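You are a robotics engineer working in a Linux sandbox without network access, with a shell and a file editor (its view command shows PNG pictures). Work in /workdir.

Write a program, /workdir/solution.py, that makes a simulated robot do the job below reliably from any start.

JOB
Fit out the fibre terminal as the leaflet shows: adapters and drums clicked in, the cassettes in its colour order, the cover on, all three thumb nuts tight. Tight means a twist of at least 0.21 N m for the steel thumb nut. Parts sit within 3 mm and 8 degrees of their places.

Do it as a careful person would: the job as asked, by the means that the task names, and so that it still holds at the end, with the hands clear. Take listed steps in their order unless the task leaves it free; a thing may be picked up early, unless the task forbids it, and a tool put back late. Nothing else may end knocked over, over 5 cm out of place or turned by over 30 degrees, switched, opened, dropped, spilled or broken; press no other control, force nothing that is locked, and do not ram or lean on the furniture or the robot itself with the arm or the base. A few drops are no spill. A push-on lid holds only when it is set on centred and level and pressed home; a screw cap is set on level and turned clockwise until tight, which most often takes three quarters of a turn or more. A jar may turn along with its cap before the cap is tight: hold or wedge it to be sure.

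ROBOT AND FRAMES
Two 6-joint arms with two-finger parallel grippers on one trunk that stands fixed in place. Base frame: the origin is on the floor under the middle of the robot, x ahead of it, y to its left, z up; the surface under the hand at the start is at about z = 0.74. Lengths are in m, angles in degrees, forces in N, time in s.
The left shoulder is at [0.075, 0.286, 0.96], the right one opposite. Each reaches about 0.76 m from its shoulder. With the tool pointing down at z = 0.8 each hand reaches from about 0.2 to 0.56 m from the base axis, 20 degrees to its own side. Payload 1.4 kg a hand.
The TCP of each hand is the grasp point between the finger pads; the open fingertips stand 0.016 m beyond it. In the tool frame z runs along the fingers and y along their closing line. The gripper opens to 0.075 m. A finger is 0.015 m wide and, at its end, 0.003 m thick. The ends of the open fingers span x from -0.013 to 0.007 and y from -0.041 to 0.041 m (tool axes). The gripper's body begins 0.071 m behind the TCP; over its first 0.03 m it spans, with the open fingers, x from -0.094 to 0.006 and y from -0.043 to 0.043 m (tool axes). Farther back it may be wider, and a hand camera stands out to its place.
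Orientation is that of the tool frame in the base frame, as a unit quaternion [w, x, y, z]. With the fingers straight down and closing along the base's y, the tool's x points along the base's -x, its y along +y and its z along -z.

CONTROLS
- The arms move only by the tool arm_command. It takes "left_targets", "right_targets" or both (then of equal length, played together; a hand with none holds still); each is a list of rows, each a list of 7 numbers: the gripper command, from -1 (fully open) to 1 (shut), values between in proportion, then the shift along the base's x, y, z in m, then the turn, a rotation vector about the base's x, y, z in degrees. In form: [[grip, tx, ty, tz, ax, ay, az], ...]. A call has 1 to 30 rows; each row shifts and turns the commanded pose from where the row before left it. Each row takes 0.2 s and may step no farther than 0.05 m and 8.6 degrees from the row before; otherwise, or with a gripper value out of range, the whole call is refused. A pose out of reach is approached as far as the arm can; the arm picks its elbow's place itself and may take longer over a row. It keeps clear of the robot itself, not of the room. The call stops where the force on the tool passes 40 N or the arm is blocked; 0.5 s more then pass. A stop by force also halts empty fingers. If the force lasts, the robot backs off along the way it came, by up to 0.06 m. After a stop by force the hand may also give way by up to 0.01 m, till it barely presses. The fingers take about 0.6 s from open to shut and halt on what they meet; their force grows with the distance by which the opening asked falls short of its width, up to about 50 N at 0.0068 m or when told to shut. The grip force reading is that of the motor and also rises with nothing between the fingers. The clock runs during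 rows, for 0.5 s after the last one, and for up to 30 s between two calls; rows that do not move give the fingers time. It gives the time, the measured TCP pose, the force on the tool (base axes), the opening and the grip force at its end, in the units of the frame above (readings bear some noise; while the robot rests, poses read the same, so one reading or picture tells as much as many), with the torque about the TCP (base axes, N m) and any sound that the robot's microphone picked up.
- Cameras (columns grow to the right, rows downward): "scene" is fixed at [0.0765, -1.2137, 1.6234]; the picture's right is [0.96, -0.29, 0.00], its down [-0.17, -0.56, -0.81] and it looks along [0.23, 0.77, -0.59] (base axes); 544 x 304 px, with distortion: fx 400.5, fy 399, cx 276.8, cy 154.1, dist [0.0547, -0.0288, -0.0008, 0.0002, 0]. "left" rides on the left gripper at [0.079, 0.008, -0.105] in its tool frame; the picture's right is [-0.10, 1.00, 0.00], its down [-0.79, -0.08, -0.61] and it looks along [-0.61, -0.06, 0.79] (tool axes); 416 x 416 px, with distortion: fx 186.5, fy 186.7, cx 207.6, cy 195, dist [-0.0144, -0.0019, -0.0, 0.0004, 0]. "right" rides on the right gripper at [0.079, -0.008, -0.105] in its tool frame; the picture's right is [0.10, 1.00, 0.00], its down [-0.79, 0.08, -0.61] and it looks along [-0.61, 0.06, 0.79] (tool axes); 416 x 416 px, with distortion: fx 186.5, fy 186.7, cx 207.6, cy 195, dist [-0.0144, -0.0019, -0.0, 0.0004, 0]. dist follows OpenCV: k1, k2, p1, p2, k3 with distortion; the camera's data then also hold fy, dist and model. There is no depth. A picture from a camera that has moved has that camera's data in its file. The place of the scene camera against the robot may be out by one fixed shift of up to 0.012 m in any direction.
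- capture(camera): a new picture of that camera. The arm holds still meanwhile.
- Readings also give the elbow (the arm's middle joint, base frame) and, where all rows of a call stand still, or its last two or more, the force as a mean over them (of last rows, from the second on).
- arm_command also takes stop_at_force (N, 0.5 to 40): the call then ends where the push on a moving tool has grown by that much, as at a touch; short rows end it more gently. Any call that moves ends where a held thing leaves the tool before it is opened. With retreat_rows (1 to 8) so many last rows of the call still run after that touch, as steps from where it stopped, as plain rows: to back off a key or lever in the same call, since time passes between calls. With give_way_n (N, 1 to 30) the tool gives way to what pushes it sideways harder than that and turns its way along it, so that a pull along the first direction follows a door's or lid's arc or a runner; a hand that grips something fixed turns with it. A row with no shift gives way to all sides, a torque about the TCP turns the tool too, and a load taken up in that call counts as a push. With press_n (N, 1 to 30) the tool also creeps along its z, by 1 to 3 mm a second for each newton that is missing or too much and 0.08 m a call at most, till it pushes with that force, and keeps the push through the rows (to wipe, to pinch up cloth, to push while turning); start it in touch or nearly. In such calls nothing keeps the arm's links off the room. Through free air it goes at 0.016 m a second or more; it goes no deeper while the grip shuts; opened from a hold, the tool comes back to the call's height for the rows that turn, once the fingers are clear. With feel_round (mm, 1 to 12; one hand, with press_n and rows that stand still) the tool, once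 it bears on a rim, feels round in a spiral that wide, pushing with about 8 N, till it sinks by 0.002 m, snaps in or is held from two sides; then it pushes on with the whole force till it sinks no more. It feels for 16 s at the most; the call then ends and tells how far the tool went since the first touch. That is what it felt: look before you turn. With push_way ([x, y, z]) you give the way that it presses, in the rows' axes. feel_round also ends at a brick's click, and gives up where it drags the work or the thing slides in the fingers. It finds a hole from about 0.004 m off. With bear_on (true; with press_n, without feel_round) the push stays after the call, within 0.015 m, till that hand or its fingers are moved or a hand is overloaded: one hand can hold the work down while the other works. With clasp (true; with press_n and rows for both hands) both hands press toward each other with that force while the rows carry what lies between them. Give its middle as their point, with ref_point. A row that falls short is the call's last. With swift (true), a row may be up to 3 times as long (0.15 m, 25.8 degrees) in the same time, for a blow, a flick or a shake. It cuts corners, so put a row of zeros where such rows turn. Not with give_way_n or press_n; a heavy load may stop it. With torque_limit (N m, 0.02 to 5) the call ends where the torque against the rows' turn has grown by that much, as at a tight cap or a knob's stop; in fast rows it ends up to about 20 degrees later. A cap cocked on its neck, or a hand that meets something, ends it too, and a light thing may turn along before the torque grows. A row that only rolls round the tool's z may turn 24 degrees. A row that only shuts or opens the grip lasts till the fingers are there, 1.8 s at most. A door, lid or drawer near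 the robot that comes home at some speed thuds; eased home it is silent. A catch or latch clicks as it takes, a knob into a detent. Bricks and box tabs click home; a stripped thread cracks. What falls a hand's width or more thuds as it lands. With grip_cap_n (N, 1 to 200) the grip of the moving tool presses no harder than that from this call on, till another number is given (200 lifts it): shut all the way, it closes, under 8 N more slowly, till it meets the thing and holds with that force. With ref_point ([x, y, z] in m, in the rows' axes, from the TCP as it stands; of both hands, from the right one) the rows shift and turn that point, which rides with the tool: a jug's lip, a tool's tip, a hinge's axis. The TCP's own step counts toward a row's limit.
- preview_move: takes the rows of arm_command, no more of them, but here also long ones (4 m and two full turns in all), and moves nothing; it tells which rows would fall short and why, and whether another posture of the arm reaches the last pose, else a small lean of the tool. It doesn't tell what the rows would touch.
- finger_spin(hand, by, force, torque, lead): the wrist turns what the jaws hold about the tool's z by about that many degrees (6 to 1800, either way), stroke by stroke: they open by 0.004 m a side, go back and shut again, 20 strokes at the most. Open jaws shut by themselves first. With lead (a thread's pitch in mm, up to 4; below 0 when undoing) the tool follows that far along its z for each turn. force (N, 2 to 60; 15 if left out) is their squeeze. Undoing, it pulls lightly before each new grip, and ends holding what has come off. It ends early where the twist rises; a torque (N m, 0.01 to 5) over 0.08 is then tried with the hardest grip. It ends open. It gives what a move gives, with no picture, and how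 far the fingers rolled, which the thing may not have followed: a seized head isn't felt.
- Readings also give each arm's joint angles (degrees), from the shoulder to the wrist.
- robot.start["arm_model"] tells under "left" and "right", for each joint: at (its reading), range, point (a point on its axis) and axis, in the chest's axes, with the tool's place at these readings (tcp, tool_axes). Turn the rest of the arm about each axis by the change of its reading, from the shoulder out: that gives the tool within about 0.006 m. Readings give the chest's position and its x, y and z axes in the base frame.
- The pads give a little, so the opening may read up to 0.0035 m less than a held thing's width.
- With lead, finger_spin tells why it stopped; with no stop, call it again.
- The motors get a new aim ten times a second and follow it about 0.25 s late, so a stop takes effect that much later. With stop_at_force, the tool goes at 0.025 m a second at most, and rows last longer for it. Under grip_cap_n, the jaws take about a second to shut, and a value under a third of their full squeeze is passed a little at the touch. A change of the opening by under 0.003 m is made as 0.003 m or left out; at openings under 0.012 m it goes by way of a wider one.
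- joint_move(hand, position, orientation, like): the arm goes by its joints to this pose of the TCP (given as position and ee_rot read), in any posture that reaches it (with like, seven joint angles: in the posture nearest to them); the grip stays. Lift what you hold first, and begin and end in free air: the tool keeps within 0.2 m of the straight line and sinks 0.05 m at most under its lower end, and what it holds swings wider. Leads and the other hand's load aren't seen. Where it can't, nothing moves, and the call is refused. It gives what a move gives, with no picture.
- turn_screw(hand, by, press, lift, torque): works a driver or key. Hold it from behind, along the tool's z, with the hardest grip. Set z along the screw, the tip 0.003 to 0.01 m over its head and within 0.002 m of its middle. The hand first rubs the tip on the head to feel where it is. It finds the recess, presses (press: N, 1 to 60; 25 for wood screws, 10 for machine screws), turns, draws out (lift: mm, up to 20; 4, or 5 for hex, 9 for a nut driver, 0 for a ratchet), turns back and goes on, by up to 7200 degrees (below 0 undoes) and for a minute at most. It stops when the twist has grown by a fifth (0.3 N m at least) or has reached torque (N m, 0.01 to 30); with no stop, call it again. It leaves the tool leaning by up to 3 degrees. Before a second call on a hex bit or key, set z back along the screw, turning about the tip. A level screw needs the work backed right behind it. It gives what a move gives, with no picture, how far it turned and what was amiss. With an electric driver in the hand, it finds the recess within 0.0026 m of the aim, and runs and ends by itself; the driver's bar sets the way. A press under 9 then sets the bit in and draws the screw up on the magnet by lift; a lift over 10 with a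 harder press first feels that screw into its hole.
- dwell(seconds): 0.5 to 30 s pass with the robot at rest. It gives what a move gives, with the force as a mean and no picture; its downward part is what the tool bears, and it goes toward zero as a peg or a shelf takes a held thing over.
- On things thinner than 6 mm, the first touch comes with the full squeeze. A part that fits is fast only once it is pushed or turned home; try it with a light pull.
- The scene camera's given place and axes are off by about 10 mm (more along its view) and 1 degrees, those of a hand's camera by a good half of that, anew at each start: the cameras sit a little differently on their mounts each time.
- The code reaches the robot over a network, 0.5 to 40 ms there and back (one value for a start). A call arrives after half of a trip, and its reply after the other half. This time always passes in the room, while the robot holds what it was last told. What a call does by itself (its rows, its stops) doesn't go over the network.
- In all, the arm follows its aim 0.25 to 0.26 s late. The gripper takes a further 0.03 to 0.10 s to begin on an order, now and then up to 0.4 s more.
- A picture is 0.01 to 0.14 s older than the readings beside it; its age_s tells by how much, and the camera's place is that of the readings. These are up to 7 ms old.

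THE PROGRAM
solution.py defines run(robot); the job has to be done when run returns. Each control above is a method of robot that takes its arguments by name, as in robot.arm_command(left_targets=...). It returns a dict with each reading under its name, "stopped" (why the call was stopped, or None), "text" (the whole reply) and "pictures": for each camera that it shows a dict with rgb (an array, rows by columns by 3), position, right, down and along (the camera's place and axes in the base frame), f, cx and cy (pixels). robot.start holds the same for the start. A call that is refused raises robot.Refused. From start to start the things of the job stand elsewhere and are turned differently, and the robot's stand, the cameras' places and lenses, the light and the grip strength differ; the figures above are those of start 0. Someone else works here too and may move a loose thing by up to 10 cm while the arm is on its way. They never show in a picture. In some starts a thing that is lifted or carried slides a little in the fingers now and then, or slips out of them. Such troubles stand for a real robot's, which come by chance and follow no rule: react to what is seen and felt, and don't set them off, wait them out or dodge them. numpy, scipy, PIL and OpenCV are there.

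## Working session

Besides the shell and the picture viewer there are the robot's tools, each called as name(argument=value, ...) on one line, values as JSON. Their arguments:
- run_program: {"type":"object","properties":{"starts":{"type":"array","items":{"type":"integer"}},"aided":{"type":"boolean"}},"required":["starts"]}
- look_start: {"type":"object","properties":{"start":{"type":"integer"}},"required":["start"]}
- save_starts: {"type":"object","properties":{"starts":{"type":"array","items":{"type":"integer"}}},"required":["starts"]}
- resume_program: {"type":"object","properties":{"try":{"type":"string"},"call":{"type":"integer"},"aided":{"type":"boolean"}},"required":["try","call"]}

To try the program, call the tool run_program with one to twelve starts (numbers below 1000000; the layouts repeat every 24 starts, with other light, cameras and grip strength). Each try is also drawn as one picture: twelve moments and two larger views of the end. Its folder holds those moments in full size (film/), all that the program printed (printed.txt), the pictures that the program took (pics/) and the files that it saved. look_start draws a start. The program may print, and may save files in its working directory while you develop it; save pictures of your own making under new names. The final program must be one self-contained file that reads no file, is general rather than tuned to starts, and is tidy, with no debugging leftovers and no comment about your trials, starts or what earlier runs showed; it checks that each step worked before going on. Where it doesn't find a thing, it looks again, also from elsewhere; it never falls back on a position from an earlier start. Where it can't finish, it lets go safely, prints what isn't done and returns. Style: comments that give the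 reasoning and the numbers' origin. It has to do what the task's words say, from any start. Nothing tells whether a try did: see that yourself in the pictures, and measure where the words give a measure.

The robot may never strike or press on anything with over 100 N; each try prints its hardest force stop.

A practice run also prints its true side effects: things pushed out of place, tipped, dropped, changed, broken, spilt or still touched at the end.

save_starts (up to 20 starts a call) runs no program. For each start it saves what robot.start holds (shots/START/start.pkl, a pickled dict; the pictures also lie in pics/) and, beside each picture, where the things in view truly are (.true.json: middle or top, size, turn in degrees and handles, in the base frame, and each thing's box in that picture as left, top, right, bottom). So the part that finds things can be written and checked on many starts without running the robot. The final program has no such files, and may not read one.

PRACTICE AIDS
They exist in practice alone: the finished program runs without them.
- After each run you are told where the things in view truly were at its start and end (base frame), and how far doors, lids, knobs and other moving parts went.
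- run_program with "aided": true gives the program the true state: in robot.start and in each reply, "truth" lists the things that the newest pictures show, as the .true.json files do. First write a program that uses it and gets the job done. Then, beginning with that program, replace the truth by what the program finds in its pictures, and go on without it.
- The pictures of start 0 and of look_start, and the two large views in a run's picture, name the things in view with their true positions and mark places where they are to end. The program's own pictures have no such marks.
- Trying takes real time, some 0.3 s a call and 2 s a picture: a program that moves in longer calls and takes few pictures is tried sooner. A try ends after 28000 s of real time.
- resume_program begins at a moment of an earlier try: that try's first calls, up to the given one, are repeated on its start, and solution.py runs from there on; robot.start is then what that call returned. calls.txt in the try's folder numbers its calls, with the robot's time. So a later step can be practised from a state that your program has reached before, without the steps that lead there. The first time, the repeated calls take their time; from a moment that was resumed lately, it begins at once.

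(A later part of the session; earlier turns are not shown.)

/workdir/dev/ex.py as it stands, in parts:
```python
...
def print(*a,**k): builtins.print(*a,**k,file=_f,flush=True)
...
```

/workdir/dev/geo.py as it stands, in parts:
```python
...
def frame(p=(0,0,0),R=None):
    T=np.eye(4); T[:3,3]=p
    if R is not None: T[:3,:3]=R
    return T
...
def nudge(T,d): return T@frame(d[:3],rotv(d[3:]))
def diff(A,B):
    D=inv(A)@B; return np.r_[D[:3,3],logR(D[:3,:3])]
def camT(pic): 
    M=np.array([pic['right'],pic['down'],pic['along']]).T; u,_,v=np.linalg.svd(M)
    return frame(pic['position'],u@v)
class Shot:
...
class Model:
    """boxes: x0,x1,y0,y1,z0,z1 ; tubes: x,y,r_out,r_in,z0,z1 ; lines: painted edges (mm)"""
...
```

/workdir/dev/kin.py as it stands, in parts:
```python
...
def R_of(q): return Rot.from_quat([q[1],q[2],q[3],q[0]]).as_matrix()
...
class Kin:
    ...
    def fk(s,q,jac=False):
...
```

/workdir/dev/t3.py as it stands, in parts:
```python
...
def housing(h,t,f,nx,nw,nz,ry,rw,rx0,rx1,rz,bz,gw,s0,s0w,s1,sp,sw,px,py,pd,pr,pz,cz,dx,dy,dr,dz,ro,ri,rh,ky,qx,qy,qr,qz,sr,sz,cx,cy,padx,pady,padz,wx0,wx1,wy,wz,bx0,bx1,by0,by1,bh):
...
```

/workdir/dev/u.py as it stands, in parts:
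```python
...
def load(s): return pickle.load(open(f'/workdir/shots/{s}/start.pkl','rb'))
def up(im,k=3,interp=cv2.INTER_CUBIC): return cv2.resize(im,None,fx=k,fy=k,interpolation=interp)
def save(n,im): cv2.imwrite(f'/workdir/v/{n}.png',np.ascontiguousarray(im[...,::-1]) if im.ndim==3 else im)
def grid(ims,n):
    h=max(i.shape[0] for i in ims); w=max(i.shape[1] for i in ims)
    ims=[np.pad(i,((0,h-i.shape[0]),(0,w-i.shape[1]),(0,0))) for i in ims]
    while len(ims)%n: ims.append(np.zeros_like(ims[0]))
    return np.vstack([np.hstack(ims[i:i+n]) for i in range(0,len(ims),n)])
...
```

run_program(starts=[1,2,3,7,9,12,13,14,17,18,22,23], aided=true)

```text
start 1: the program ran to its end; ended at 67 s after 79 calls; force stops 0; side effects: none; picture: runs/007_start1/film.png
truly, at the start (base frame, m): terminal housing middle [0.555, -0.015, 0.777], turned -90.0 degrees; splitter cartridge middle [0.432, 0.301, 0.746], turned -176.0 degrees; blue splice cassette middle [0.55, 0.314, 0.744], turned -94.0 degrees; orange splice cassette middle [0.683, 0.215, 0.744], turned -87.0 degrees; green splice cassette middle [0.527, 0.19, 0.744], turned 90.0 degrees; brown splice cassette middle [0.662, 0.385, 0.744], turned -54.0 degrees; desiccant capsule middle [0.374, -0.285, 0.755], turned 34.0 degrees; cable grommet middle [0.447, -0.329, 0.751], turned 121.0 degrees; cable grommet middle [0.402, -0.4, 0.751], turned -132.0 degrees; cable grommet middle [0.425, -0.258, 0.751], turned -126.0 degrees; clear cover middle [0.598, -0.361, 0.768], turned -85.0 degrees; single adapter middle [0.451, 0.18, 0.745], turned -87.0 degrees; twin adapter middle [0.398, 0.237, 0.753], turned -93.0 degrees; twin adapter middle [0.395, 0.178, 0.753], turned -90.0 degrees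; twin adapter middle [0.395, 0.092, 0.753], turned -90.0 degrees; twin adapter middle [0.395, 0.041, 0.753], turned -90.0 degrees
truly, at the end (base frame, m): terminal housing middle [0.555, -0.015, 0.777], turned -90.0 degrees; splitter cartridge middle [0.432, 0.301, 0.746], turned -176.0 degrees; blue splice cassette middle [0.55, 0.314, 0.744], turned -94.0 degrees; orange splice cassette middle [0.683, 0.215, 0.744], turned -87.0 degrees; green splice cassette middle [0.527, 0.19, 0.744], turned 90.0 degrees; brown splice cassette middle [0.662, 0.385, 0.744], turned -54.0 degrees; desiccant capsule middle [0.374, -0.285, 0.755], turned 34.0 degrees; cable grommet middle [0.447, -0.329, 0.751], turned 121.0 degrees; cable grommet middle [0.402, -0.4, 0.751], turned -132.0 degrees; cable grommet middle [0.425, -0.258, 0.751], turned -126.0 degrees; clear cover middle [0.598, -0.361, 0.768], turned -85.0 degrees; single adapter middle [0.451, 0.18, 0.745], turned -87.0 degrees; twin adapter middle [0.398, 0.237, 0.753], turned -93.0 degrees; twin adapter middle [0.395, 0.178, 0.753], turned -90.0 degrees; twin adapter middle [0.395, 0.092, 0.753], turned -90.0 degrees; twin adapter middle [0.395, 0.041, 0.753], turned -90.0 degrees

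start 2: the program ran to its end; ended at 66 s after 79 calls; force stops 0; side effects: none; picture: runs/007_start2/film.png
truly, at the start (base frame, m): terminal housing middle [0.576, 0.001, 0.777], turned 3.0 degrees; splitter cartridge middle [0.484, 0.17, 0.746], turned 164.0 degrees; blue splice cassette middle [0.418, 0.478, 0.744], turned 24.0 degrees; orange splice cassette middle [0.578, 0.21, 0.744], turned -86.0 degrees; green splice cassette middle [0.706, 0.362, 0.744], turned -101.0 degrees; brown splice cassette middle [0.597, 0.4, 0.744], turned -63.0 degrees; desiccant capsule middle [0.415, -0.462, 0.755], turned 35.0 degrees; cable grommet middle [0.438, -0.326, 0.751], turned -125.0 degrees; cable grommet middle [0.508, -0.447, 0.751], turned 82.0 degrees; cable grommet middle [0.361, -0.212, 0.751], turned -90.0 degrees; clear cover middle [0.593, -0.269, 0.768], turned -86.0 degrees; single adapter middle [0.395, 0.183, 0.753], turned -90.0 degrees; twin adapter middle [0.467, 0.281, 0.745], turned -80.0 degrees; twin adapter middle [0.395, 0.249, 0.753], turned -87.0 degrees; twin adapter middle [0.395, 0.142, 0.753], turned -90.0 degrees; twin adapter middle [0.388, 0.079, 0.753], turned -109.0 degrees
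truly, at the end (base frame, m): terminal housing middle [0.576, 0.001, 0.777], turned 3.0 degrees; splitter cartridge middle [0.484, 0.17, 0.746], turned 164.0 degrees; orange splice cassette middle [0.578, 0.21, 0.744], turned -86.0 degrees; green splice cassette middle [0.706, 0.362, 0.744], turned -101.0 degrees; brown splice cassette middle [0.597, 0.4, 0.744], turned -63.0 degrees; desiccant capsule middle [0.415, -0.462, 0.755], turned 35.0 degrees; cable grommet middle [0.438, -0.326, 0.751], turned -125.0 degrees; cable grommet middle [0.508, -0.447, 0.751], turned 82.0 degrees; cable grommet middle [0.361, -0.212, 0.751], turned -90.0 degrees; clear cover middle [0.593, -0.269, 0.768], turned -86.0 degrees; single adapter middle [0.395, 0.183, 0.753], turned -90.0 degrees; twin adapter middle [0.467, 0.281, 0.745], turned -80.0 degrees; twin adapter middle [0.395, 0.142, 0.753], turned -90.0 degrees; twin adapter middle [0.388, 0.079, 0.753], turned -109.0 degrees; slack drum middle [0.648, 0.215, 0.751], turned 7.0 degrees; steel thumb nut middle [0.373, -0.088, 0.747], turned 50.0 degrees

start 3: the program ran to its end; ended at 64 s after 79 calls; force stops 0; side effects: none; picture: runs/007_start3/film.png
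truly, at the start (base frame, m): terminal housing middle [0.512, -0.018, 0.777], turned -86.0 degrees; splitter cartridge middle [0.424, 0.214, 0.746], turned 100.0 degrees; blue splice cassette middle [0.704, 0.18, 0.744], turned 94.0 degrees; orange splice cassette middle [0.618, 0.199, 0.744], turned 74.0 degrees; green splice cassette middle [0.518, 0.259, 0.744], turned -89.0 degrees; brown splice cassette middle [0.717, 0.404, 0.744], turned 58.0 degrees; desiccant capsule middle [0.5, -0.503, 0.755], turned -166.0 degrees; cable grommet middle [0.323, -0.388, 0.751], turned 11.0 degrees; cable grommet middle [0.35, -0.502, 0.751], turned -155.0 degrees; cable grommet middle [0.342, -0.34, 0.751], turned -130.0 degrees; clear cover middle [0.498, -0.307, 0.768], turned -89.0 degrees; single adapter middle [0.345, 0.133, 0.753], turned -90.0 degrees; twin adapter middle [0.337, 0.275, 0.749], turned -66.0 degrees; twin adapter middle [0.344, 0.185, 0.753], turned -100.0 degrees; twin adapter middle [0.345, 0.092, 0.753], turned -90.0 degrees; twin adapter middle [0.345, 0.041, 0.753], turned -90.0 degrees
truly, at the end (base frame, m): terminal housing middle [0.512, -0.018, 0.777], turned -86.0 degrees; splitter cartridge middle [0.424, 0.214, 0.746], turned 100.0 degrees; blue splice cassette middle [0.704, 0.18, 0.744], turned 94.0 degrees; orange splice cassette middle [0.618, 0.199, 0.744], turned 74.0 degrees; green splice cassette middle [0.518, 0.259, 0.744], turned -89.0 degrees; brown splice cassette middle [0.717, 0.404, 0.744], turned 58.0 degrees; desiccant capsule middle [0.5, -0.503, 0.755], turned -166.0 degrees; cable grommet middle [0.323, -0.388, 0.751], turned 11.0 degrees; cable grommet middle [0.35, -0.502, 0.751], turned -155.0 degrees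; cable grommet middle [0.342, -0.34, 0.751], turned -130.0 degrees; clear cover middle [0.498, -0.307, 0.768], turned -89.0 degrees; single adapter middle [0.345, 0.133, 0.753], turned -90.0 degrees; twin adapter middle [0.337, 0.275, 0.749], turned -66.0 degrees; twin adapter middle [0.344, 0.185, 0.753], turned -100.0 degrees; twin adapter middle [0.345, 0.092, 0.753], turned -90.0 degrees; twin adapter middle [0.345, 0.041, 0.753], turned -90.0 degrees

start 7: the program ran to its end; ended at 72 s after 79 calls; force stops 0; side effects: none; picture: runs/007_start7/film.png
truly, at the start (base frame, m): terminal housing middle [0.632, -0.079, 0.777], turned -91.0 degrees; splitter cartridge middle [0.478, 0.294, 0.746], turned 83.0 degrees; blue splice cassette middle [0.622, 0.303, 0.744], turned -144.0 degrees; orange splice cassette middle [0.764, 0.349, 0.744], turned 76.0 degrees; green splice cassette middle [0.634, 0.411, 0.744], turned 166.0 degrees; brown splice cassette middle [0.62, 0.136, 0.744], turned -90.0 degrees; desiccant capsule middle [0.409, -0.324, 0.755], turned -45.0 degrees; cable grommet middle [0.418, -0.188, 0.751], turned -143.0 degrees; cable grommet middle [0.427, -0.422, 0.751], turned -16.0 degrees; cable grommet middle [0.462, -0.194, 0.751], turned 98.0 degrees; clear cover middle [0.653, -0.37, 0.768], turned -90.0 degrees; single adapter middle [0.446, 0.086, 0.753], turned -87.0 degrees; twin adapter middle [0.512, 0.187, 0.745], turned -79.0 degrees; twin adapter middle [0.45, 0.137, 0.753], turned -90.0 degrees; twin adapter middle [0.445, 0.042, 0.753], turned -90.0 degrees; twin adapter middle [0.445, -0.009, 0.753], turned -90.0 degrees
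truly, at the end (base frame, m): terminal housing middle [0.632, -0.079, 0.777], turned -91.0 degrees; splitter cartridge middle [0.478, 0.294, 0.746], turned 83.0 degrees; blue splice cassette middle [0.622, 0.303, 0.744], turned -144.0 degrees; orange splice cassette middle [0.764, 0.349, 0.744], turned 76.0 degrees; green splice cassette middle [0.634, 0.411, 0.744], turned 166.0 degrees; brown splice cassette middle [0.62, 0.136, 0.744], turned -90.0 degrees; desiccant capsule middle [0.409, -0.324, 0.755], turned -45.0 degrees; cable grommet middle [0.418, -0.188, 0.751], turned -143.0 degrees; cable grommet middle [0.427, -0.422, 0.751], turned -16.0 degrees; cable grommet middle [0.462, -0.194, 0.751], turned 98.0 degrees; clear cover middle [0.653, -0.37, 0.768], turned -90.0 degrees; single adapter middle [0.446, 0.086, 0.753], turned -87.0 degrees; twin adapter middle [0.512, 0.187, 0.745], turned -79.0 degrees; twin adapter middle [0.45, 0.137, 0.753], turned -90.0 degrees; twin adapter middle [0.445, 0.042, 0.753], turned -90.0 degrees; twin adapter middle [0.445, -0.009, 0.753], turned -90.0 degrees

start 9: the program ran to its end; ended at 66 s after 79 calls; force stops 0; side effects: none; picture: runs/007_start9/film.png
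truly, at the start (base frame, m): terminal housing middle [0.578, -0.007, 0.777], turned 90.0 degrees; splitter cartridge middle [0.475, 0.2, 0.746], turned -129.0 degrees; blue splice cassette middle [0.515, 0.482, 0.744], turned 72.0 degrees; orange splice cassette middle [0.679, 0.2, 0.744], turned -91.0 degrees; green splice cassette middle [0.591, 0.212, 0.744], turned -94.0 degrees; brown splice cassette middle [0.732, 0.406, 0.744], turned 110.0 degrees; desiccant capsule middle [0.359, -0.35, 0.755], turned -152.0 degrees; cable grommet middle [0.381, -0.431, 0.751], turned 33.0 degrees; cable grommet middle [0.406, -0.351, 0.751], turned 68.0 degrees; cable grommet middle [0.366, -0.172, 0.751], turned -139.0 degrees; clear cover middle [0.58, -0.376, 0.768], turned 72.0 degrees; single adapter middle [0.395, 0.133, 0.753], turned -90.0 degrees; twin adapter middle [0.394, 0.233, 0.753], turned -94.0 degrees; twin adapter middle [0.395, 0.178, 0.753], turned -90.0 degrees; twin adapter middle [0.395, 0.092, 0.753], turned -90.0 degrees; twin adapter middle [0.395, 0.041, 0.753], turned -90.0 degrees
truly, at the end (base frame, m): terminal housing middle [0.578, -0.007, 0.777], turned 90.0 degrees; splitter cartridge middle [0.475, 0.2, 0.746], turned -129.0 degrees; blue splice cassette middle [0.515, 0.482, 0.744], turned 72.0 degrees; orange splice cassette middle [0.679, 0.2, 0.744], turned -91.0 degrees; green splice cassette middle [0.591, 0.212, 0.744], turned -94.0 degrees; brown splice cassette middle [0.732, 0.406, 0.744], turned 110.0 degrees; desiccant capsule middle [0.359, -0.35, 0.755], turned -152.0 degrees; cable grommet middle [0.381, -0.431, 0.751], turned 33.0 degrees; cable grommet middle [0.406, -0.351, 0.751], turned 68.0 degrees; cable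 grommet middle [0.366, -0.172, 0.751], turned -139.0 degrees; clear cover middle [0.58, -0.376, 0.768], turned 72.0 degrees; single adapter middle [0.395, 0.133, 0.753], turned -90.0 degrees; twin adapter middle [0.394, 0.233, 0.753], turned -94.0 degrees; twin adapter middle [0.395, 0.178, 0.753], turned -90.0 degrees; twin adapter middle [0.395, 0.092, 0.753], turned -90.0 degrees; twin adapter middle [0.395, 0.041, 0.753], turned -90.0 degrees

start 12: the program ran to its end; ended at 65 s after 79 calls; force stops 0; side effects: none; picture: runs/007_start12/film.png
truly, at the start (base frame, m): terminal housing middle [0.572, 0.006, 0.777], turned -175.0 degrees; splitter cartridge middle [0.433, 0.335, 0.746], turned -87.0 degrees; blue splice cassette middle [0.457, 0.497, 0.744], turned 101.0 degrees; orange splice cassette middle [0.689, 0.227, 0.744], turned -104.0 degrees; green splice cassette middle [0.563, 0.235, 0.744], turned -114.0 degrees; brown splice cassette middle [0.801, 0.289, 0.744], turned 76.0 degrees; desiccant capsule middle [0.421, -0.239, 0.755], turned 62.0 degrees; cable grommet middle [0.627, -0.163, 0.751], turned 169.0 degrees; cable grommet middle [0.459, -0.201, 0.751], turned 180.0 degrees; cable grommet middle [0.362, -0.315, 0.751], turned 179.0 degrees; clear cover middle [0.6, -0.325, 0.768], turned -87.0 degrees; single adapter middle [0.394, 0.184, 0.753], turned -90.0 degrees; twin adapter middle [0.399, 0.232, 0.753], turned -98.0 degrees; twin adapter middle [0.456, 0.18, 0.745], turned -86.0 degrees; twin adapter middle [0.395, 0.092, 0.753], turned -90.0 degrees; twin adapter middle [0.395, 0.003, 0.75], turned -88.0 degrees
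truly, at the end (base frame, m): terminal housing middle [0.572, 0.006, 0.777], turned -175.0 degrees; splitter cartridge middle [0.433, 0.335, 0.746], turned -87.0 degrees; blue splice cassette middle [0.457, 0.497, 0.744], turned 101.0 degrees; orange splice cassette middle [0.689, 0.227, 0.744], turned -104.0 degrees; green splice cassette middle [0.563, 0.235, 0.744], turned -114.0 degrees; brown splice cassette middle [0.801, 0.289, 0.744], turned 76.0 degrees; desiccant capsule middle [0.421, -0.239, 0.755], turned 62.0 degrees; cable grommet middle [0.627, -0.163, 0.751], turned 169.0 degrees; cable grommet middle [0.459, -0.201, 0.751], turned 180.0 degrees; cable grommet middle [0.362, -0.315, 0.751], turned 179.0 degrees; clear cover middle [0.6, -0.325, 0.768], turned -87.0 degrees; single adapter middle [0.394, 0.184, 0.753], turned -90.0 degrees; twin adapter middle [0.399, 0.232, 0.753], turned -98.0 degrees; twin adapter middle [0.456, 0.18, 0.745], turned -86.0 degrees; twin adapter middle [0.395, 0.092, 0.753], turned -90.0 degrees; twin adapter middle [0.395, 0.003, 0.75], turned -88.0 degrees

start 13: the program ran to its end; ended at 67 s after 79 calls; force stops 0; side effects: none; picture: runs/007_start13/film.png
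truly, at the start (base frame, m): terminal housing middle [0.623, 0.038, 0.777], turned -104.0 degrees; splitter cartridge middle [0.56, 0.291, 0.746], turned 48.0 degrees; blue splice cassette middle [0.618, 0.472, 0.744], turned -96.0 degrees; orange splice cassette middle [0.704, 0.266, 0.744], turned -105.0 degrees; green splice cassette middle [0.488, 0.521, 0.744], turned -156.0 degrees; brown splice cassette middle [0.767, 0.453, 0.744], turned 36.0 degrees; desiccant capsule middle [0.602, -0.166, 0.755], turned -42.0 degrees; cable grommet middle [0.395, 0.068, 0.751], turned 165.0 degrees; cable grommet middle [0.455, -0.107, 0.751], turned -33.0 degrees; cable grommet middle [0.453, -0.447, 0.751], turned 62.0 degrees; clear cover middle [0.725, -0.347, 0.768], turned 169.0 degrees; single adapter middle [0.445, 0.183, 0.753], turned -90.0 degrees; twin adapter middle [0.445, 0.279, 0.753], turned -90.0 degrees; twin adapter middle [0.445, 0.228, 0.753], turned -90.0 degrees; twin adapter middle [0.445, 0.142, 0.753], turned -90.0 degrees; twin adapter middle [0.445, 0.091, 0.753], turned -90.0 degrees
truly, at the end (base frame, m): terminal housing middle [0.623, 0.038, 0.777], turned -104.0 degrees; splitter cartridge middle [0.56, 0.291, 0.746], turned 48.0 degrees; blue splice cassette middle [0.618, 0.472, 0.744], turned -96.0 degrees; orange splice cassette middle [0.704, 0.266, 0.744], turned -105.0 degrees; green splice cassette middle [0.488, 0.521, 0.744], turned -156.0 degrees; brown splice cassette middle [0.767, 0.453, 0.744], turned 36.0 degrees; desiccant capsule middle [0.602, -0.166, 0.755], turned -42.0 degrees; cable grommet middle [0.395, 0.068, 0.751], turned 165.0 degrees; cable grommet middle [0.455, -0.107, 0.751], turned -33.0 degrees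; cable grommet middle [0.453, -0.447, 0.751], turned 62.0 degrees; clear cover middle [0.725, -0.347, 0.768], turned 169.0 degrees; single adapter middle [0.445, 0.183, 0.753], turned -90.0 degrees; twin adapter middle [0.445, 0.279, 0.753], turned -90.0 degrees; twin adapter middle [0.445, 0.228, 0.753], turned -90.0 degrees; twin adapter middle [0.445, 0.142, 0.753], turned -90.0 degrees; twin adapter middle [0.445, 0.091, 0.753], turned -90.0 degrees

start 14: the program ran to its end; ended at 68 s after 79 calls; force stops 0; side effects: none; picture: runs/007_start14/film.png
truly, at the start (base frame, m): terminal housing middle [0.524, 0.015, 0.777], turned -84.0 degrees; splitter cartridge middle [0.483, 0.343, 0.746], turned 84.0 degrees; blue splice cassette middle [0.622, 0.451, 0.744], turned 16.0 degrees; orange splice cassette middle [0.61, 0.217, 0.744], turned 0.0 degrees; green splice cassette middle [0.467, 0.233, 0.744], turned 172.0 degrees; brown splice cassette middle [0.775, 0.329, 0.744], turned 89.0 degrees; desiccant capsule middle [0.346, -0.234, 0.755], turned -97.0 degrees; cable grommet middle [0.301, -0.165, 0.751], turned -7.0 degrees; cable grommet middle [0.647, -0.156, 0.751], turned -166.0 degrees; cable grommet middle [0.363, -0.329, 0.751], turned 78.0 degrees; clear cover middle [0.539, -0.408, 0.768], turned 78.0 degrees; single adapter middle [0.342, 0.134, 0.753], turned -90.0 degrees; twin adapter middle [0.338, 0.232, 0.753], turned -88.0 degrees; twin adapter middle [0.345, 0.178, 0.753], turned -90.0 degrees; twin adapter middle [0.345, 0.092, 0.753], turned -90.0 degrees; twin adapter middle [0.358, -0.045, 0.745], turned -117.0 degrees
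truly, at the end (base frame, m): terminal housing middle [0.524, 0.015, 0.777], turned -84.0 degrees; blue splice cassette middle [0.622, 0.451, 0.744], turned 16.0 degrees; orange splice cassette middle [0.61, 0.217, 0.744], turned 0.0 degrees; brown splice cassette middle [0.775, 0.329, 0.744], turned 89.0 degrees; desiccant capsule middle [0.346, -0.234, 0.755], turned -97.0 degrees; cable grommet middle [0.301, -0.165, 0.751], turned -7.0 degrees; cable grommet middle [0.647, -0.156, 0.751], turned -166.0 degrees; cable grommet middle [0.363, -0.329, 0.751], turned 78.0 degrees; clear cover middle [0.539, -0.408, 0.768], turned 78.0 degrees; single adapter middle [0.342, 0.134, 0.753], turned -90.0 degrees; twin adapter middle [0.338, 0.232, 0.753], turned -88.0 degrees; twin adapter middle [0.345, 0.178, 0.753], turned -90.0 degrees; twin adapter middle [0.345, 0.092, 0.753], turned -90.0 degrees; twin adapter middle [0.358, -0.045, 0.745], turned -117.0 degrees; slack drum middle [0.383, 0.332, 0.751], turned -89.0 degrees; slack drum middle [0.419, 0.435, 0.751], turned -128.0 degrees

start 17: the program ran to its end; ended at 70 s after 79 calls; force stops 0; side effects: none; picture: runs/007_start17/film.png
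truly, at the start (base frame, m): terminal housing middle [0.581, -0.116, 0.777], turned -4.0 degrees; splitter cartridge middle [0.493, 0.144, 0.746], turned -118.0 degrees; blue splice cassette middle [0.409, 0.273, 0.744], turned -79.0 degrees; orange splice cassette middle [0.679, 0.094, 0.744], turned 84.0 degrees; green splice cassette middle [0.597, 0.088, 0.744], turned -92.0 degrees; brown splice cassette middle [0.605, 0.285, 0.744], turned -14.0 degrees; desiccant capsule middle [0.37, -0.469, 0.755], turned 64.0 degrees; cable grommet middle [0.372, -0.18, 0.751], turned -10.0 degrees; cable grommet middle [0.426, -0.566, 0.751], turned -71.0 degrees; cable grommet middle [0.346, -0.281, 0.751], turned -46.0 degrees; clear cover middle [0.595, -0.441, 0.768], turned -96.0 degrees; single adapter middle [0.395, 0.033, 0.753], turned -90.0 degrees; twin adapter middle [0.401, 0.158, 0.753], turned -104.0 degrees; twin adapter middle [0.395, 0.078, 0.753], turned -90.0 degrees; twin adapter middle [0.395, -0.008, 0.753], turned -90.0 degrees; twin adapter middle [0.466, 0.062, 0.745], turned -94.0 degrees
truly, at the end (base frame, m): terminal housing middle [0.581, -0.116, 0.777], turned -4.0 degrees; splitter cartridge middle [0.493, 0.144, 0.746], turned -118.0 degrees; blue splice cassette middle [0.409, 0.273, 0.744], turned -79.0 degrees; orange splice cassette middle [0.679, 0.094, 0.744], turned 84.0 degrees; green splice cassette middle [0.597, 0.088, 0.744], turned -92.0 degrees; brown splice cassette middle [0.605, 0.285, 0.744], turned -14.0 degrees; desiccant capsule middle [0.37, -0.469, 0.755], turned 64.0 degrees; cable grommet middle [0.372, -0.18, 0.751], turned -10.0 degrees; cable grommet middle [0.426, -0.566, 0.751], turned -71.0 degrees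; cable grommet middle [0.346, -0.281, 0.751], turned -46.0 degrees; clear cover middle [0.595, -0.441, 0.768], turned -96.0 degrees; single adapter middle [0.395, 0.033, 0.753], turned -90.0 degrees; twin adapter middle [0.401, 0.158, 0.753], turned -104.0 degrees; twin adapter middle [0.395, 0.078, 0.753], turned -90.0 degrees; twin adapter middle [0.395, -0.008, 0.753], turned -90.0 degrees; twin adapter middle [0.466, 0.062, 0.745], turned -94.0 degrees

start 18: the program ran to its end; ended at 69 s after 79 calls; force stops 0; side effects: none; picture: runs/007_start18/film.png
truly, at the start (base frame, m): terminal housing middle [0.455, -0.113, 0.777], turned -92.0 degrees; splitter cartridge middle [0.475, 0.079, 0.746], turned 89.0 degrees; blue splice cassette middle [0.481, 0.344, 0.744], turned -146.0 degrees; orange splice cassette middle [0.564, 0.12, 0.744], turned -86.0 degrees; green splice cassette middle [0.337, 0.289, 0.744], turned 41.0 degrees; brown splice cassette middle [0.666, 0.355, 0.744], turned 107.0 degrees; desiccant capsule middle [0.289, -0.601, 0.755], turned 73.0 degrees; cable grommet middle [0.317, -0.528, 0.751], turned 67.0 degrees; cable grommet middle [0.436, -0.272, 0.751], turned 176.0 degrees; cable grommet middle [0.308, -0.459, 0.751], turned 52.0 degrees; clear cover middle [0.493, -0.489, 0.768], turned -2.0 degrees; single adapter middle [0.298, 0.065, 0.753], turned -91.0 degrees; twin adapter middle [0.286, 0.17, 0.75], turned -83.0 degrees; twin adapter middle [0.385, 0.073, 0.745], turned -83.0 degrees; twin adapter middle [0.295, -0.008, 0.753], turned -90.0 degrees; twin adapter middle [0.299, -0.072, 0.753], turned -90.0 degrees
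truly, at the end (base frame, m): terminal housing middle [0.455, -0.113, 0.777], turned -92.0 degrees; splitter cartridge middle [0.475, 0.079, 0.746], turned 89.0 degrees; blue splice cassette middle [0.481, 0.344, 0.744], turned -146.0 degrees; orange splice cassette middle [0.564, 0.12, 0.744], turned -86.0 degrees; green splice cassette middle [0.337, 0.289, 0.744], turned 41.0 degrees; brown splice cassette middle [0.666, 0.355, 0.744], turned 107.0 degrees; desiccant capsule middle [0.289, -0.601, 0.755], turned 73.0 degrees; cable grommet middle [0.317, -0.528, 0.751], turned 67.0 degrees; cable grommet middle [0.436, -0.272, 0.751], turned 176.0 degrees; cable grommet middle [0.308, -0.459, 0.751], turned 52.0 degrees; clear cover middle [0.493, -0.489, 0.768], turned -2.0 degrees; single adapter middle [0.298, 0.065, 0.753], turned -91.0 degrees; twin adapter middle [0.286, 0.17, 0.75], turned -83.0 degrees; twin adapter middle [0.385, 0.073, 0.745], turned -83.0 degrees; twin adapter middle [0.295, -0.008, 0.753], turned -90.0 degrees; twin adapter middle [0.299, -0.072, 0.753], turned -90.0 degrees

start 22: the program ran to its end; ended at 68 s after 79 calls; force stops 0; side effects: none; picture: runs/007_start22/film.png
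truly, at the start (base frame, m): terminal housing middle [0.455, -0.115, 0.777], turned -90.0 degrees; splitter cartridge middle [0.426, 0.301, 0.746], turned -2.0 degrees; blue splice cassette middle [0.451, 0.109, 0.744], turned -91.0 degrees; orange splice cassette middle [0.57, 0.121, 0.744], turned -95.0 degrees; green splice cassette middle [0.373, 0.139, 0.744], turned 94.0 degrees; brown splice cassette middle [0.589, 0.263, 0.744], turned -88.0 degrees; desiccant capsule middle [0.364, -0.419, 0.755], turned -41.0 degrees; cable grommet middle [0.308, -0.416, 0.751], turned 70.0 degrees; cable grommet middle [0.302, -0.189, 0.751], turned 49.0 degrees; cable grommet middle [0.266, -0.37, 0.751], turned -13.0 degrees; clear cover middle [0.512, -0.454, 0.768], turned 93.0 degrees; single adapter middle [0.295, 0.033, 0.753], turned -90.0 degrees; twin adapter middle [0.294, 0.164, 0.751], turned -84.0 degrees; twin adapter middle [0.3, 0.105, 0.753], turned -94.0 degrees; twin adapter middle [0.295, -0.008, 0.753], turned -90.0 degrees; twin adapter middle [0.295, -0.059, 0.753], turned -90.0 degrees
truly, at the end (base frame, m): terminal housing middle [0.455, -0.115, 0.777], turned -90.0 degrees; splitter cartridge middle [0.426, 0.301, 0.746], turned -2.0 degrees; blue splice cassette middle [0.451, 0.109, 0.744], turned -91.0 degrees; orange splice cassette middle [0.57, 0.121, 0.744], turned -95.0 degrees; green splice cassette middle [0.373, 0.139, 0.744], turned 94.0 degrees; brown splice cassette middle [0.589, 0.263, 0.744], turned -88.0 degrees; desiccant capsule middle [0.364, -0.419, 0.755], turned -41.0 degrees; cable grommet middle [0.308, -0.416, 0.751], turned 70.0 degrees; cable grommet middle [0.302, -0.189, 0.751], turned 49.0 degrees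; cable grommet middle [0.266, -0.37, 0.751], turned -13.0 degrees; clear cover middle [0.512, -0.454, 0.768], turned 93.0 degrees; single adapter middle [0.295, 0.033, 0.753], turned -90.0 degrees; twin adapter middle [0.294, 0.164, 0.751], turned -84.0 degrees; twin adapter middle [0.3, 0.105, 0.753], turned -94.0 degrees; twin adapter middle [0.295, -0.008, 0.753], turned -90.0 degrees; twin adapter middle [0.295, -0.059, 0.753], turned -90.0 degrees

start 23: the program ran to its end; ended at 70 s after 79 calls; force stops 0; side effects: none; picture: runs/007_start23/film.png
truly, at the start (base frame, m): terminal housing middle [0.593, 0.093, 0.777], turned -89.0 degrees; splitter cartridge middle [0.538, 0.303, 0.746], turned 105.0 degrees; blue splice cassette middle [0.598, 0.434, 0.744], turned -73.0 degrees; orange splice cassette middle [0.79, 0.291, 0.744], turned -73.0 degrees; green splice cassette middle [0.643, 0.305, 0.744], turned -108.0 degrees; brown splice cassette middle [0.624, 0.604, 0.744], turned -62.0 degrees; desiccant capsule middle [0.463, -0.392, 0.755], turned -110.0 degrees; cable grommet middle [0.733, 0.127, 0.751], turned -119.0 degrees; cable grommet middle [0.478, -0.167, 0.751], turned 44.0 degrees; cable grommet middle [0.487, -0.251, 0.751], turned -64.0 degrees; clear cover middle [0.646, -0.188, 0.768], turned -89.0 degrees; single adapter middle [0.445, 0.233, 0.753], turned -90.0 degrees; twin adapter middle [0.448, 0.343, 0.753], turned -102.0 degrees; twin adapter middle [0.447, 0.288, 0.753], turned -88.0 degrees; twin adapter middle [0.445, 0.192, 0.753], turned -90.0 degrees; twin adapter middle [0.447, 0.104, 0.751], turned -92.0 degrees
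truly, at the end (base frame, m): terminal housing middle [0.593, 0.093, 0.777], turned -89.0 degrees; splitter cartridge middle [0.538, 0.303, 0.746], turned 105.0 degrees; blue splice cassette middle [0.598, 0.434, 0.744], turned -73.0 degrees; orange splice cassette middle [0.79, 0.291, 0.744], turned -73.0 degrees; green splice cassette middle [0.643, 0.305, 0.744], turned -108.0 degrees; brown splice cassette middle [0.624, 0.604, 0.744], turned -62.0 degrees; desiccant capsule middle [0.463, -0.392, 0.755], turned -110.0 degrees; cable grommet middle [0.733, 0.127, 0.751], turned -119.0 degrees; cable grommet middle [0.478, -0.167, 0.751], turned 44.0 degrees; cable grommet middle [0.487, -0.251, 0.751], turned -64.0 degrees; clear cover middle [0.646, -0.188, 0.768], turned -89.0 degrees; single adapter middle [0.445, 0.233, 0.753], turned -90.0 degrees; twin adapter middle [0.448, 0.343, 0.753], turned -102.0 degrees; twin adapter middle [0.447, 0.288, 0.753], turned -88.0 degrees; twin adapter middle [0.445, 0.192, 0.753], turned -90.0 degrees; twin adapter middle [0.447, 0.104, 0.751], turned -92.0 degrees
```

```bash
cd /workdir; for d in runs/007_*; do echo $d $(stat -c %y $d/solution.py | cut -c12-19) $(stat -c %y $d/log.pkl | cut -c12-19) $(tail -1 $d/log.txt | awk '{print $NF}'); done; df -h /workdir | tail -1; du -sh runs; cd dev; python3 -c "
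from u import *
seen={}
for f in sorted(glob.glob('../runs/007_*/log.pkl')):
    L=pickle.load(open(f,'rb'))
    for l in L:
        for t in l['truth']:
            if 'nut' in t['name'] or 'drum' in t['name']: seen[(f.split('start')[1].split('/')[0],t['name'],tuple(t['centre']))]=t
print([t for t in seen.values() if 'nut' in t['name']][0]); print([t for t in seen.values() if 'drum' in t['name']][0])
rad=lambda c:min(np.hypot(c[0]-.06,c[1]-.3),np.hypot(c[0]-.06,c[1]+.3))
for s in sorted({k[0] for k in seen},key=int): print(s,' '.join(f'{k[1].split()[-1]}({k[2][0]},{k[2][1]})r{rad(k[2]):.2f}' for k in sorted(seen) if k[0]==s))
L=pickle.load(open('../runs/007_start23/log.pkl','rb'))
save('a',grid([l['pic']['rgb'][::-1,::-1][130:] for l in L if l['tag']=='survey' and l['cam']!='scene']+[l['pic']['rgb'][::-1,::-1][130:] for l in L if l['tag']=='other'],4))
"
```

```text
runs/007_start1 06:42:43 06:44:56 131
runs/007_start12 06:41:23 06:43:43 138
runs/007_start13 06:41:26 06:43:53 144
runs/007_start14 06:41:57 06:44:18 140
runs/007_start17 06:42:03 06:44:30 145
runs/007_start18 06:41:26 06:43:51 142
runs/007_start2 06:42:38 06:44:54 134
runs/007_start22 06:42:38 06:44:59 139
runs/007_start23 06:42:00 06:44:26 144
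runs/007_start3 06:42:36 06:44:48 130
runs/007_start7 06:41:25 06:44:05 159
runs/007_start9 06:41:59 06:44:17 136
/dev/vda        252G  1.9G   80G   3% /
453M	runs
{'name': 'steel thumb nut', 'centre': [0.386, -0.335, 0.747], 'size': [0.028, 0.028, 0.015], 'yaw': -12.0, 'tilt': 0, 'foot_top_z': [0.74, 0.755]}
{'name': 'slack drum', 'centre': [0.383, 0.332, 0.751], 'size': [0.033, 0.033, 0.022], 'yaw': -89.0, 'tilt': 0, 'foot_top_z': [0.74, 0.762]}
2 drum(0.382,0.392)r0.33 drum(0.648,0.215)r0.59 nut(0.462,0.38)r0.41
3 drum(0.281,0.142)r0.27 drum(0.477,0.393)r0.43 nut(0.323,-0.016)r0.39
9 drum(0.452,0.307)r0.39
14 drum(0.383,0.332)r0.32
18 drum(0.361,0.137)r0.34 nut(0.386,-0.335)r0.33
22 drum(0.703,0.116)r0.67
23 drum(0.514,0.447)r0.48 drum(0.697,0.478)r0.66
```

View /workdir/v/a.png

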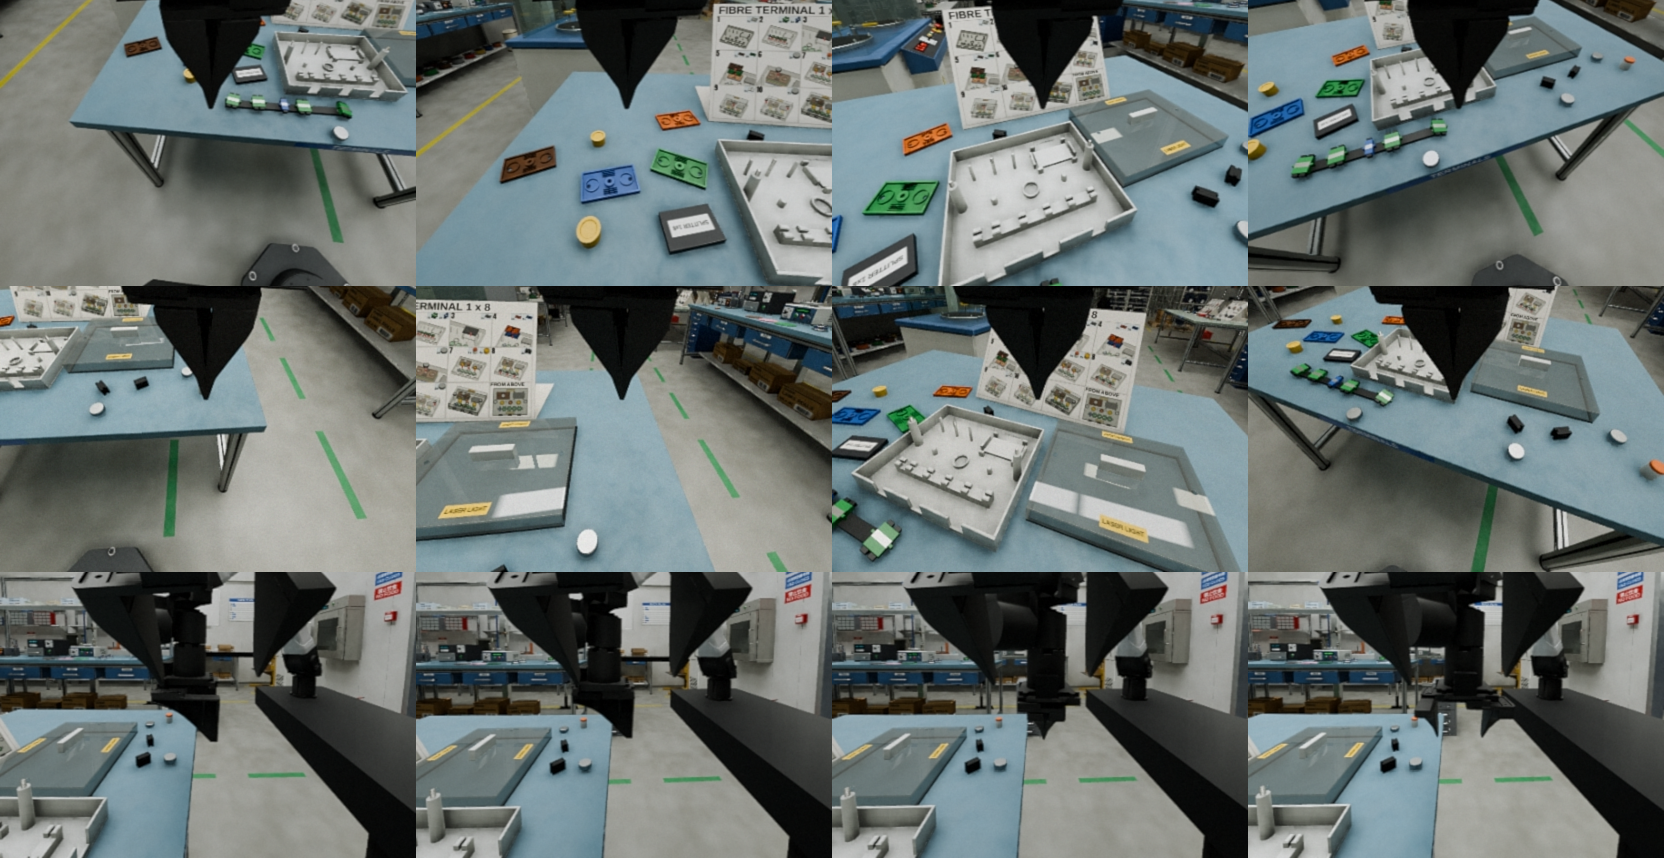

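```bash
cd /workdir
cd dev; cat > t4.py <<'E'
from t3 import *
import sys
P=dict(h=32.8,t=3.4,f=3.1,nx=70,nw=11,nz=11,ry=-55,rw=8,rx0=-94,rx1=94,rz=17,bz=24,gw=1.7,s0=-75.8,s0w=6.7,s1=-44.3,sp=37.9,sw=13.2,px=-55,py=47,pd=38,pr=2.7,pz=42.8,cz=46.6,dx=62,dy=-8,dr=4.8,dz=18.5,ro=14.6,ri=11.6,rh=9,ky=-8,qx=114,qy=0,qr=8.5,qz=63,sr=2.7,sz=74,cx=62,cy=47,padx=36,pady=20,padz=9,wx0=40.4,wx1=44.8,wy=16,wz=15.5,bx0=30,bx1=40,by0=25.3,by1=30,bh=15.7)
def dark(s): return cv2.dilate((s.im.max(2)<55).astype('u1'),np.ones((7,7)))>0
if __name__=='__main__':
  M=Model(*housing(**P),step=3); out={}
  for f in sorted(glob.glob('../runs/007_*/log.pkl'))[int(sys.argv[1])::2]:
    st=int(f.split('start')[1].split('/')[0]); L=pickle.load(open(f,'rb'))
    H=[t for t in L[0]['truth'] if 'housing' in t['name']][0]; W=frame([*H['centre'][:2],.74],Rz(H['yaw'])); res=[]
    last={}
    for l in L:
        if l['tag']!='housing': continue
        s=Shot(l['pic']); mask=dark(s); best=None
        E0=last.get(l['cam'],np.eye(4))
        for a,b in [(0,0),(2,0),(-2,0),(0,2),(0,-2),(2,2),(-2,2),(2,-2),(-2,-2),(4,0),(-4,0),(0,4),(0,-4)]:
            r=fit(s,M,frame(R=Rx(a)@Ry(b))@E0@inv(s.T)@W,(12,9,6,4,3,2,2),mask)
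            if best is None or r[1]>best[1]: best=r
            if best[1]>.8: break
        if best[1]>.72: last[l['cam']]=best[0]@inv(W)@s.T
        res.append((l,best[0],best[1]))
    out[st]=(W,res); print(st,np.round([r[2] for r in res],2),flush=True)
  pickle.dump(out,open(f'h2_{sys.argv[1]}.pkl','wb'))
E
export OMP_NUM_THREADS=1 OPENBLAS_NUM_THREADS=1; python3 t4.py 0 & python3 t4.py 1; wait
```

```text
1 [0.85 0.87 0.9  0.86 0.88 0.9  0.89 0.89 0.86 0.84 0.87 0.87 0.84 0.87 0.86 0.87 0.84 0.88 0.81 0.82 0.89 0.83]
13 [0.79 0.8  0.84 0.84 0.86 0.84 0.81 0.86 0.84 0.83 0.82 0.85 0.86 0.88 0.86 0.88 0.86 0.87 0.86 0.88 0.86 0.86]
17 [0.78 0.81 0.82 0.84 0.85 0.85 0.85 0.85 0.8  0.85 0.82 0.87 0.84 0.85 0.87 0.88 0.88 0.82 0.83 0.79 0.86 0.88]
12 [0.81 0.82 0.81 0.82 0.8  0.78 0.8  0.77 0.74 0.82 0.79 0.36 0.65 0.85 0.88 0.86 0.83 0.84 0.87 0.85 0.84 0.88]
2 [0.88 0.86 0.88 0.89 0.85 0.88 0.88 0.85 0.85 0.87 0.84 0.78 0.81 0.82 0.79 0.8  0.79 0.8  0.83 0.81 0.82 0.8 ]
23 [0.8  0.85 0.86 0.81 0.88 0.85 0.86 0.83 0.85 0.9  0.86 0.85 0.78 0.83 0.88 0.85 0.86 0.81 0.8  0.83 0.88 0.85]
7 [0.77 0.79 0.82 0.81 0.77 0.81 0.83 0.82 0.81 0.8  0.77 0.86 0.88 0.82 0.87 0.86 0.81 0.89 0.89 0.89 0.86 0.85]
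14 [0.85 0.86 0.86 0.83 0.85 0.84 0.89 0.85 0.88 0.84 0.88 0.75 0.76 0.78 0.77 0.76 0.75 0.77 0.77 0.77 0.78 0.79]
18 [0.83 0.81 0.81 0.82 0.81 0.78 0.87 0.83 0.83 0.82 0.84 0.84 0.84 0.88 0.84 0.86 0.87 0.81 0.87 0.85 0.84 0.8 ]
22 [0.86 0.83 0.86 0.86 0.86 0.8  0.87 0.87 0.85 0.91 0.9  0.82 0.79 0.87 0.84 0.84 0.87 0.86 0.87 0.81 0.77 0.82]
3 [0.86 0.83 0.85 0.88 0.84 0.9  0.86 0.89 0.86 0.88 0.85 0.86 0.86 0.83 0.87 0.87 0.85 0.86 0.88 0.86 0.84 0.81]
9 [0.85 0.82 0.81 0.81 0.83 0.82 0.81 0.86 0.83 0.85 0.83 0.85 0.86 0.88 0.87 0.82 0.85 0.87 0.89 0.89 0.81 0.84]
```

```bash
cd /workdir/dev; export OMP_NUM_THREADS=1 OPENBLAS_NUM_THREADS=1; cat > t5.py <<'E'
from t4 import *
from kin import Kin,R_of,J
from scipy.optimize import least_squares
D={**pickle.load(open('h2_0.pkl','rb')),**pickle.load(open('h2_1.pkl','rb'))}
def toolT(l): h=l['cam']; return frame(l['r'][h+'_position'],R_of(l['r'][h+'_ee_rot']))
for st in sorted(D):
    W,res=D[st]; d=load(st); K={h:Kin(d,h) for h in ('left','right')}
    obs=[]
    for l,T,q in res:
        if q<.73: continue
        h=l['cam']; qq=np.radians(np.array(l['r'][h+'_joint angles'])[J]); p,R,Jm,Pj=K[h].fk(qq,True)
        Tt=toolT(l); obs.append((h,qq,Tt,inv(Tt)@camT(l['pic']),T,Jm,Pj,frame(p,R)))
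    if st==1: print('fk err',np.abs([diff(o[2],o[7]) for o in obs]).max(0)*1e3,'mount sd',np.std([diff(obs[0][3],o[3]) for o in obs if o[0]=='left'],0)*1e3)
    def resid(x,raw=False):
        Wn=nudge(W,np.r_[x[0],x[1],0,0,0,x[2]]); r=[]
        for h,qq,Tt,C,T,Jm,Pj,Tf in obs:
            y=x[3:15] if h=='left' else x[15:27]
            Tn=frame(*K[h].fk(qq+y[:6]))@inv(Tf)@Tt@nudge(C,y[6:])
            e=diff(Tt@inv(Tt)@Tn@inv(C),Wn@inv(T)@inv(C)); r.append(np.r_[e[:3]*1e3,np.degrees(e[3:])])
        r=np.array(r)
        if raw: return r
        pr=np.r_[x[:2]/.0004,x[2]/.005,np.tile(1/np.r_[[.05]*6,[.005]*3,[.012]*3],2)*x[3:]]
        return np.r_[(r/[1,1,1,.25,.25,.25]).ravel(),pr]
    x=least_squares(resid,np.zeros(27)).x; r=resid(x,True); r0=resid(0*x,True)
    print(st,'raw',np.sqrt((r0**2).mean(0)),'fit',np.sqrt((r**2).mean(0)))
    for y in (x[3:15],x[15:]): print('    dq',np.degrees(y[:6]),'mount',y[6:9]*1e3,np.degrees(y[9:]))
E
python3 t5.py
```

```text
fk err [0.47 0.51 0.56 1.39 2.08 2.29] mount sd [0.23 0.14 0.23 0.82 0.51 0.74]
1 raw [ 4.68  4.6  14.99  2.09  2.61  2.45] fit [1.5  1.25 0.99 0.2  0.22 0.15]
    dq [ 1.03 -0.   -0.15  0.26  2.34 -2.17] mount [-2.62  0.02 -7.29] [0.46 0.45 0.63]
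    dq [-0.42  2.46 -2.39  3.51  1.4   0.53] mount [-1.06  0.5  17.26] [0.01 0.23 0.23]
2 raw [6.64 5.48 9.24 2.12 1.71 2.17] fit [0.94 1.14 0.58 0.12 0.1  0.09]
    dq [-0.87 -0.76  1.46 -0.89 -2.33  2.18] mount [-1.18 -6.4  -1.56] [ 0.01 -0.31 -0.37]
    dq [ 0.19  1.55 -1.38  2.23  1.71 -1.52] mount [-4.82  3.01 11.95] [-0.14 -0.05  0.1 ]
3 raw [ 8.21 12.27  8.35  1.94  2.82  2.  ] fit [0.93 1.05 0.96 0.17 0.13 0.13]
    dq [-0.05  1.05 -0.71  1.75  2.02  1.4 ] mount [ 1.08  0.14 -6.43] [ 0.13 -0.   -0.16]
    dq [-1.73  1.44 -0.88  2.63 -2.15 -2.63] mount [-4.44 -1.32  4.03] [-0.1   0.32  0.28]
7 raw [1.62 1.85 2.95 1.38 0.8  1.32] fit [0.5  0.72 0.62 0.13 0.12 0.13]
    dq [ 0.11  0.78  0.06  0.08  0.86 -1.82] mount [-0.03  1.86 -0.06] [-0.49  0.3   0.35]
    dq [-0.52 -0.1   0.67 -0.34 -1.55  0.32] mount [-0.23  1.8   0.43] [-0.45 -0.02  0.03]
9 raw [5.48 4.23 5.13 1.51 1.21 3.31] fit [0.69 0.8  0.74 0.08 0.1  0.16]
    dq [ 0.92  0.54 -0.01 -0.35  2.4  -3.64] mount [3.56 4.64 6.39] [0.06 0.23 0.28]
    dq [ 0.19  0.84 -0.71  0.86  0.71  0.84] mount [ 3.08  3.96 -5.11] [ 0.07 -0.26 -0.34]
12 raw [7.53 8.08 6.78 1.66 3.79 2.36] fit [1.01 0.84 1.07 0.24 0.27 0.16]
    dq [-0.02 -0.18  0.64 -0.46  0.06 -2.22] mount [3.03 1.36 8.14] [ 0.33 -0.02 -0.01]
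    dq [-1.07  3.67 -5.09  7.86 -0.87  2.25] mount [-1.9   3.35  3.3 ] [-0.34 -0.13  0.17]
13 raw [1.22 2.79 5.25 0.72 1.32 1.79] fit [0.83 1.26 0.74 0.14 0.09 0.13]
    dq [ 0.09 -0.98  1.78 -2.07  0.08  2.34] mount [ 2.88 -6.33  5.06] [-0.24  0.34 -0.07]
    dq [ 0.43 -0.69  0.71 -1.01  0.86  0.49] mount [ 1.33 -3.24 -2.21] [-0.25 -0.02 -0.07]
14 raw [4.19 7.05 4.71 1.45 2.07 1.21] fit [1.23 1.27 1.26 0.19 0.17 0.12]
    dq [ 0.88 -2.48  2.89 -3.48 -0.04  1.02] mount [-1.86 -1.46 -0.04] [-0.21  0.15  0.1 ]
    dq [-0.57  0.45 -0.09  0.64 -0.4  -1.43] mount [5.99 8.72 1.23] [ 0.51  0.35 -0.13]
17 raw [5.46 3.06 6.36 2.28 2.93 2.08] fit [1.27 1.32 1.27 0.1  0.15 0.16]
    dq [ 0.73 -0.76  1.4  -1.57  1.41 -0.89] mount [-1.96 -1.87  9.99] [-0.36 -0.1   0.13]
    dq [ 1.39  2.73 -2.99  3.6   3.96 -1.04] mount [-0.84  6.5  -3.63] [0.18 0.12 0.11]
18 raw [8.33 7.99 5.72 2.2  2.24 3.18] fit [0.63 1.05 0.95 0.17 0.17 0.13]
    dq [-1.69  1.42 -0.51  2.73 -1.94 -4.72] mount [-1.78  2.05  2.2 ] [ 0.13 -0.65 -0.07]
    dq [ 0.17  0.03  0.22  0.36 -0.11 -1.66] mount [-4.43  3.23  3.67] [-0.07 -0.46 -0.23]
22 raw [ 7.32  8.21 11.86  2.11  2.63  3.16] fit [2.19 1.9  1.88 0.29 0.37 0.16]
    dq [ 0.97 -2.23  3.05 -4.59 -0.85  2.25] mount [-1.64 -8.4  -5.26] [-0.29  0.64  0.44]
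    dq [ 0.88 -0.64  2.18 -3.5   0.67 -2.68] mount [ 3.95 -3.02 11.42] [ 0.16 -0.36 -0.69]
23 raw [8.31 4.96 4.01 1.12 2.11 1.78] fit [0.64 1.32 0.63 0.08 0.12 0.15]
    dq [-0.55  2.31 -2.49  3.26  0.38  1.79] mount [ 2.05  1.92 -9.04] [ 0.15  0.12 -0.19]
    dq [ 0.44 -0.74  0.82 -0.31  0.88  0.89] mount [-0.65 -0.8  -3.72] [-0.18 -0.29 -0.09]
```

```bash
cd /workdir/dev
python3 -c "
from u import *
ims=[]
for s,c in ((1,'left'),(1,'right'),(2,'right'),(22,'right'),(23,'left'),(7,'left')):
    ims.append(load(s)['pictures'][c]['rgb'][::-1,::-1][60:270,50:390])
ims=[(255*(i/255.)**.55).astype('u1') for i in ims]
save('a',grid([up(i,1.6) for i in ims],3))
L=pickle.load(open('../runs/007_start3/log.pkl','rb'))
o=[(255*(l['pic']['rgb'][::-1,::-1][200:320,130:290]/255.)**.55).astype('u1') for l in L if l['tag']=='other']
save('b',grid([up(i,2.6) for i in o],4))
"
```

```text
(no output)
```

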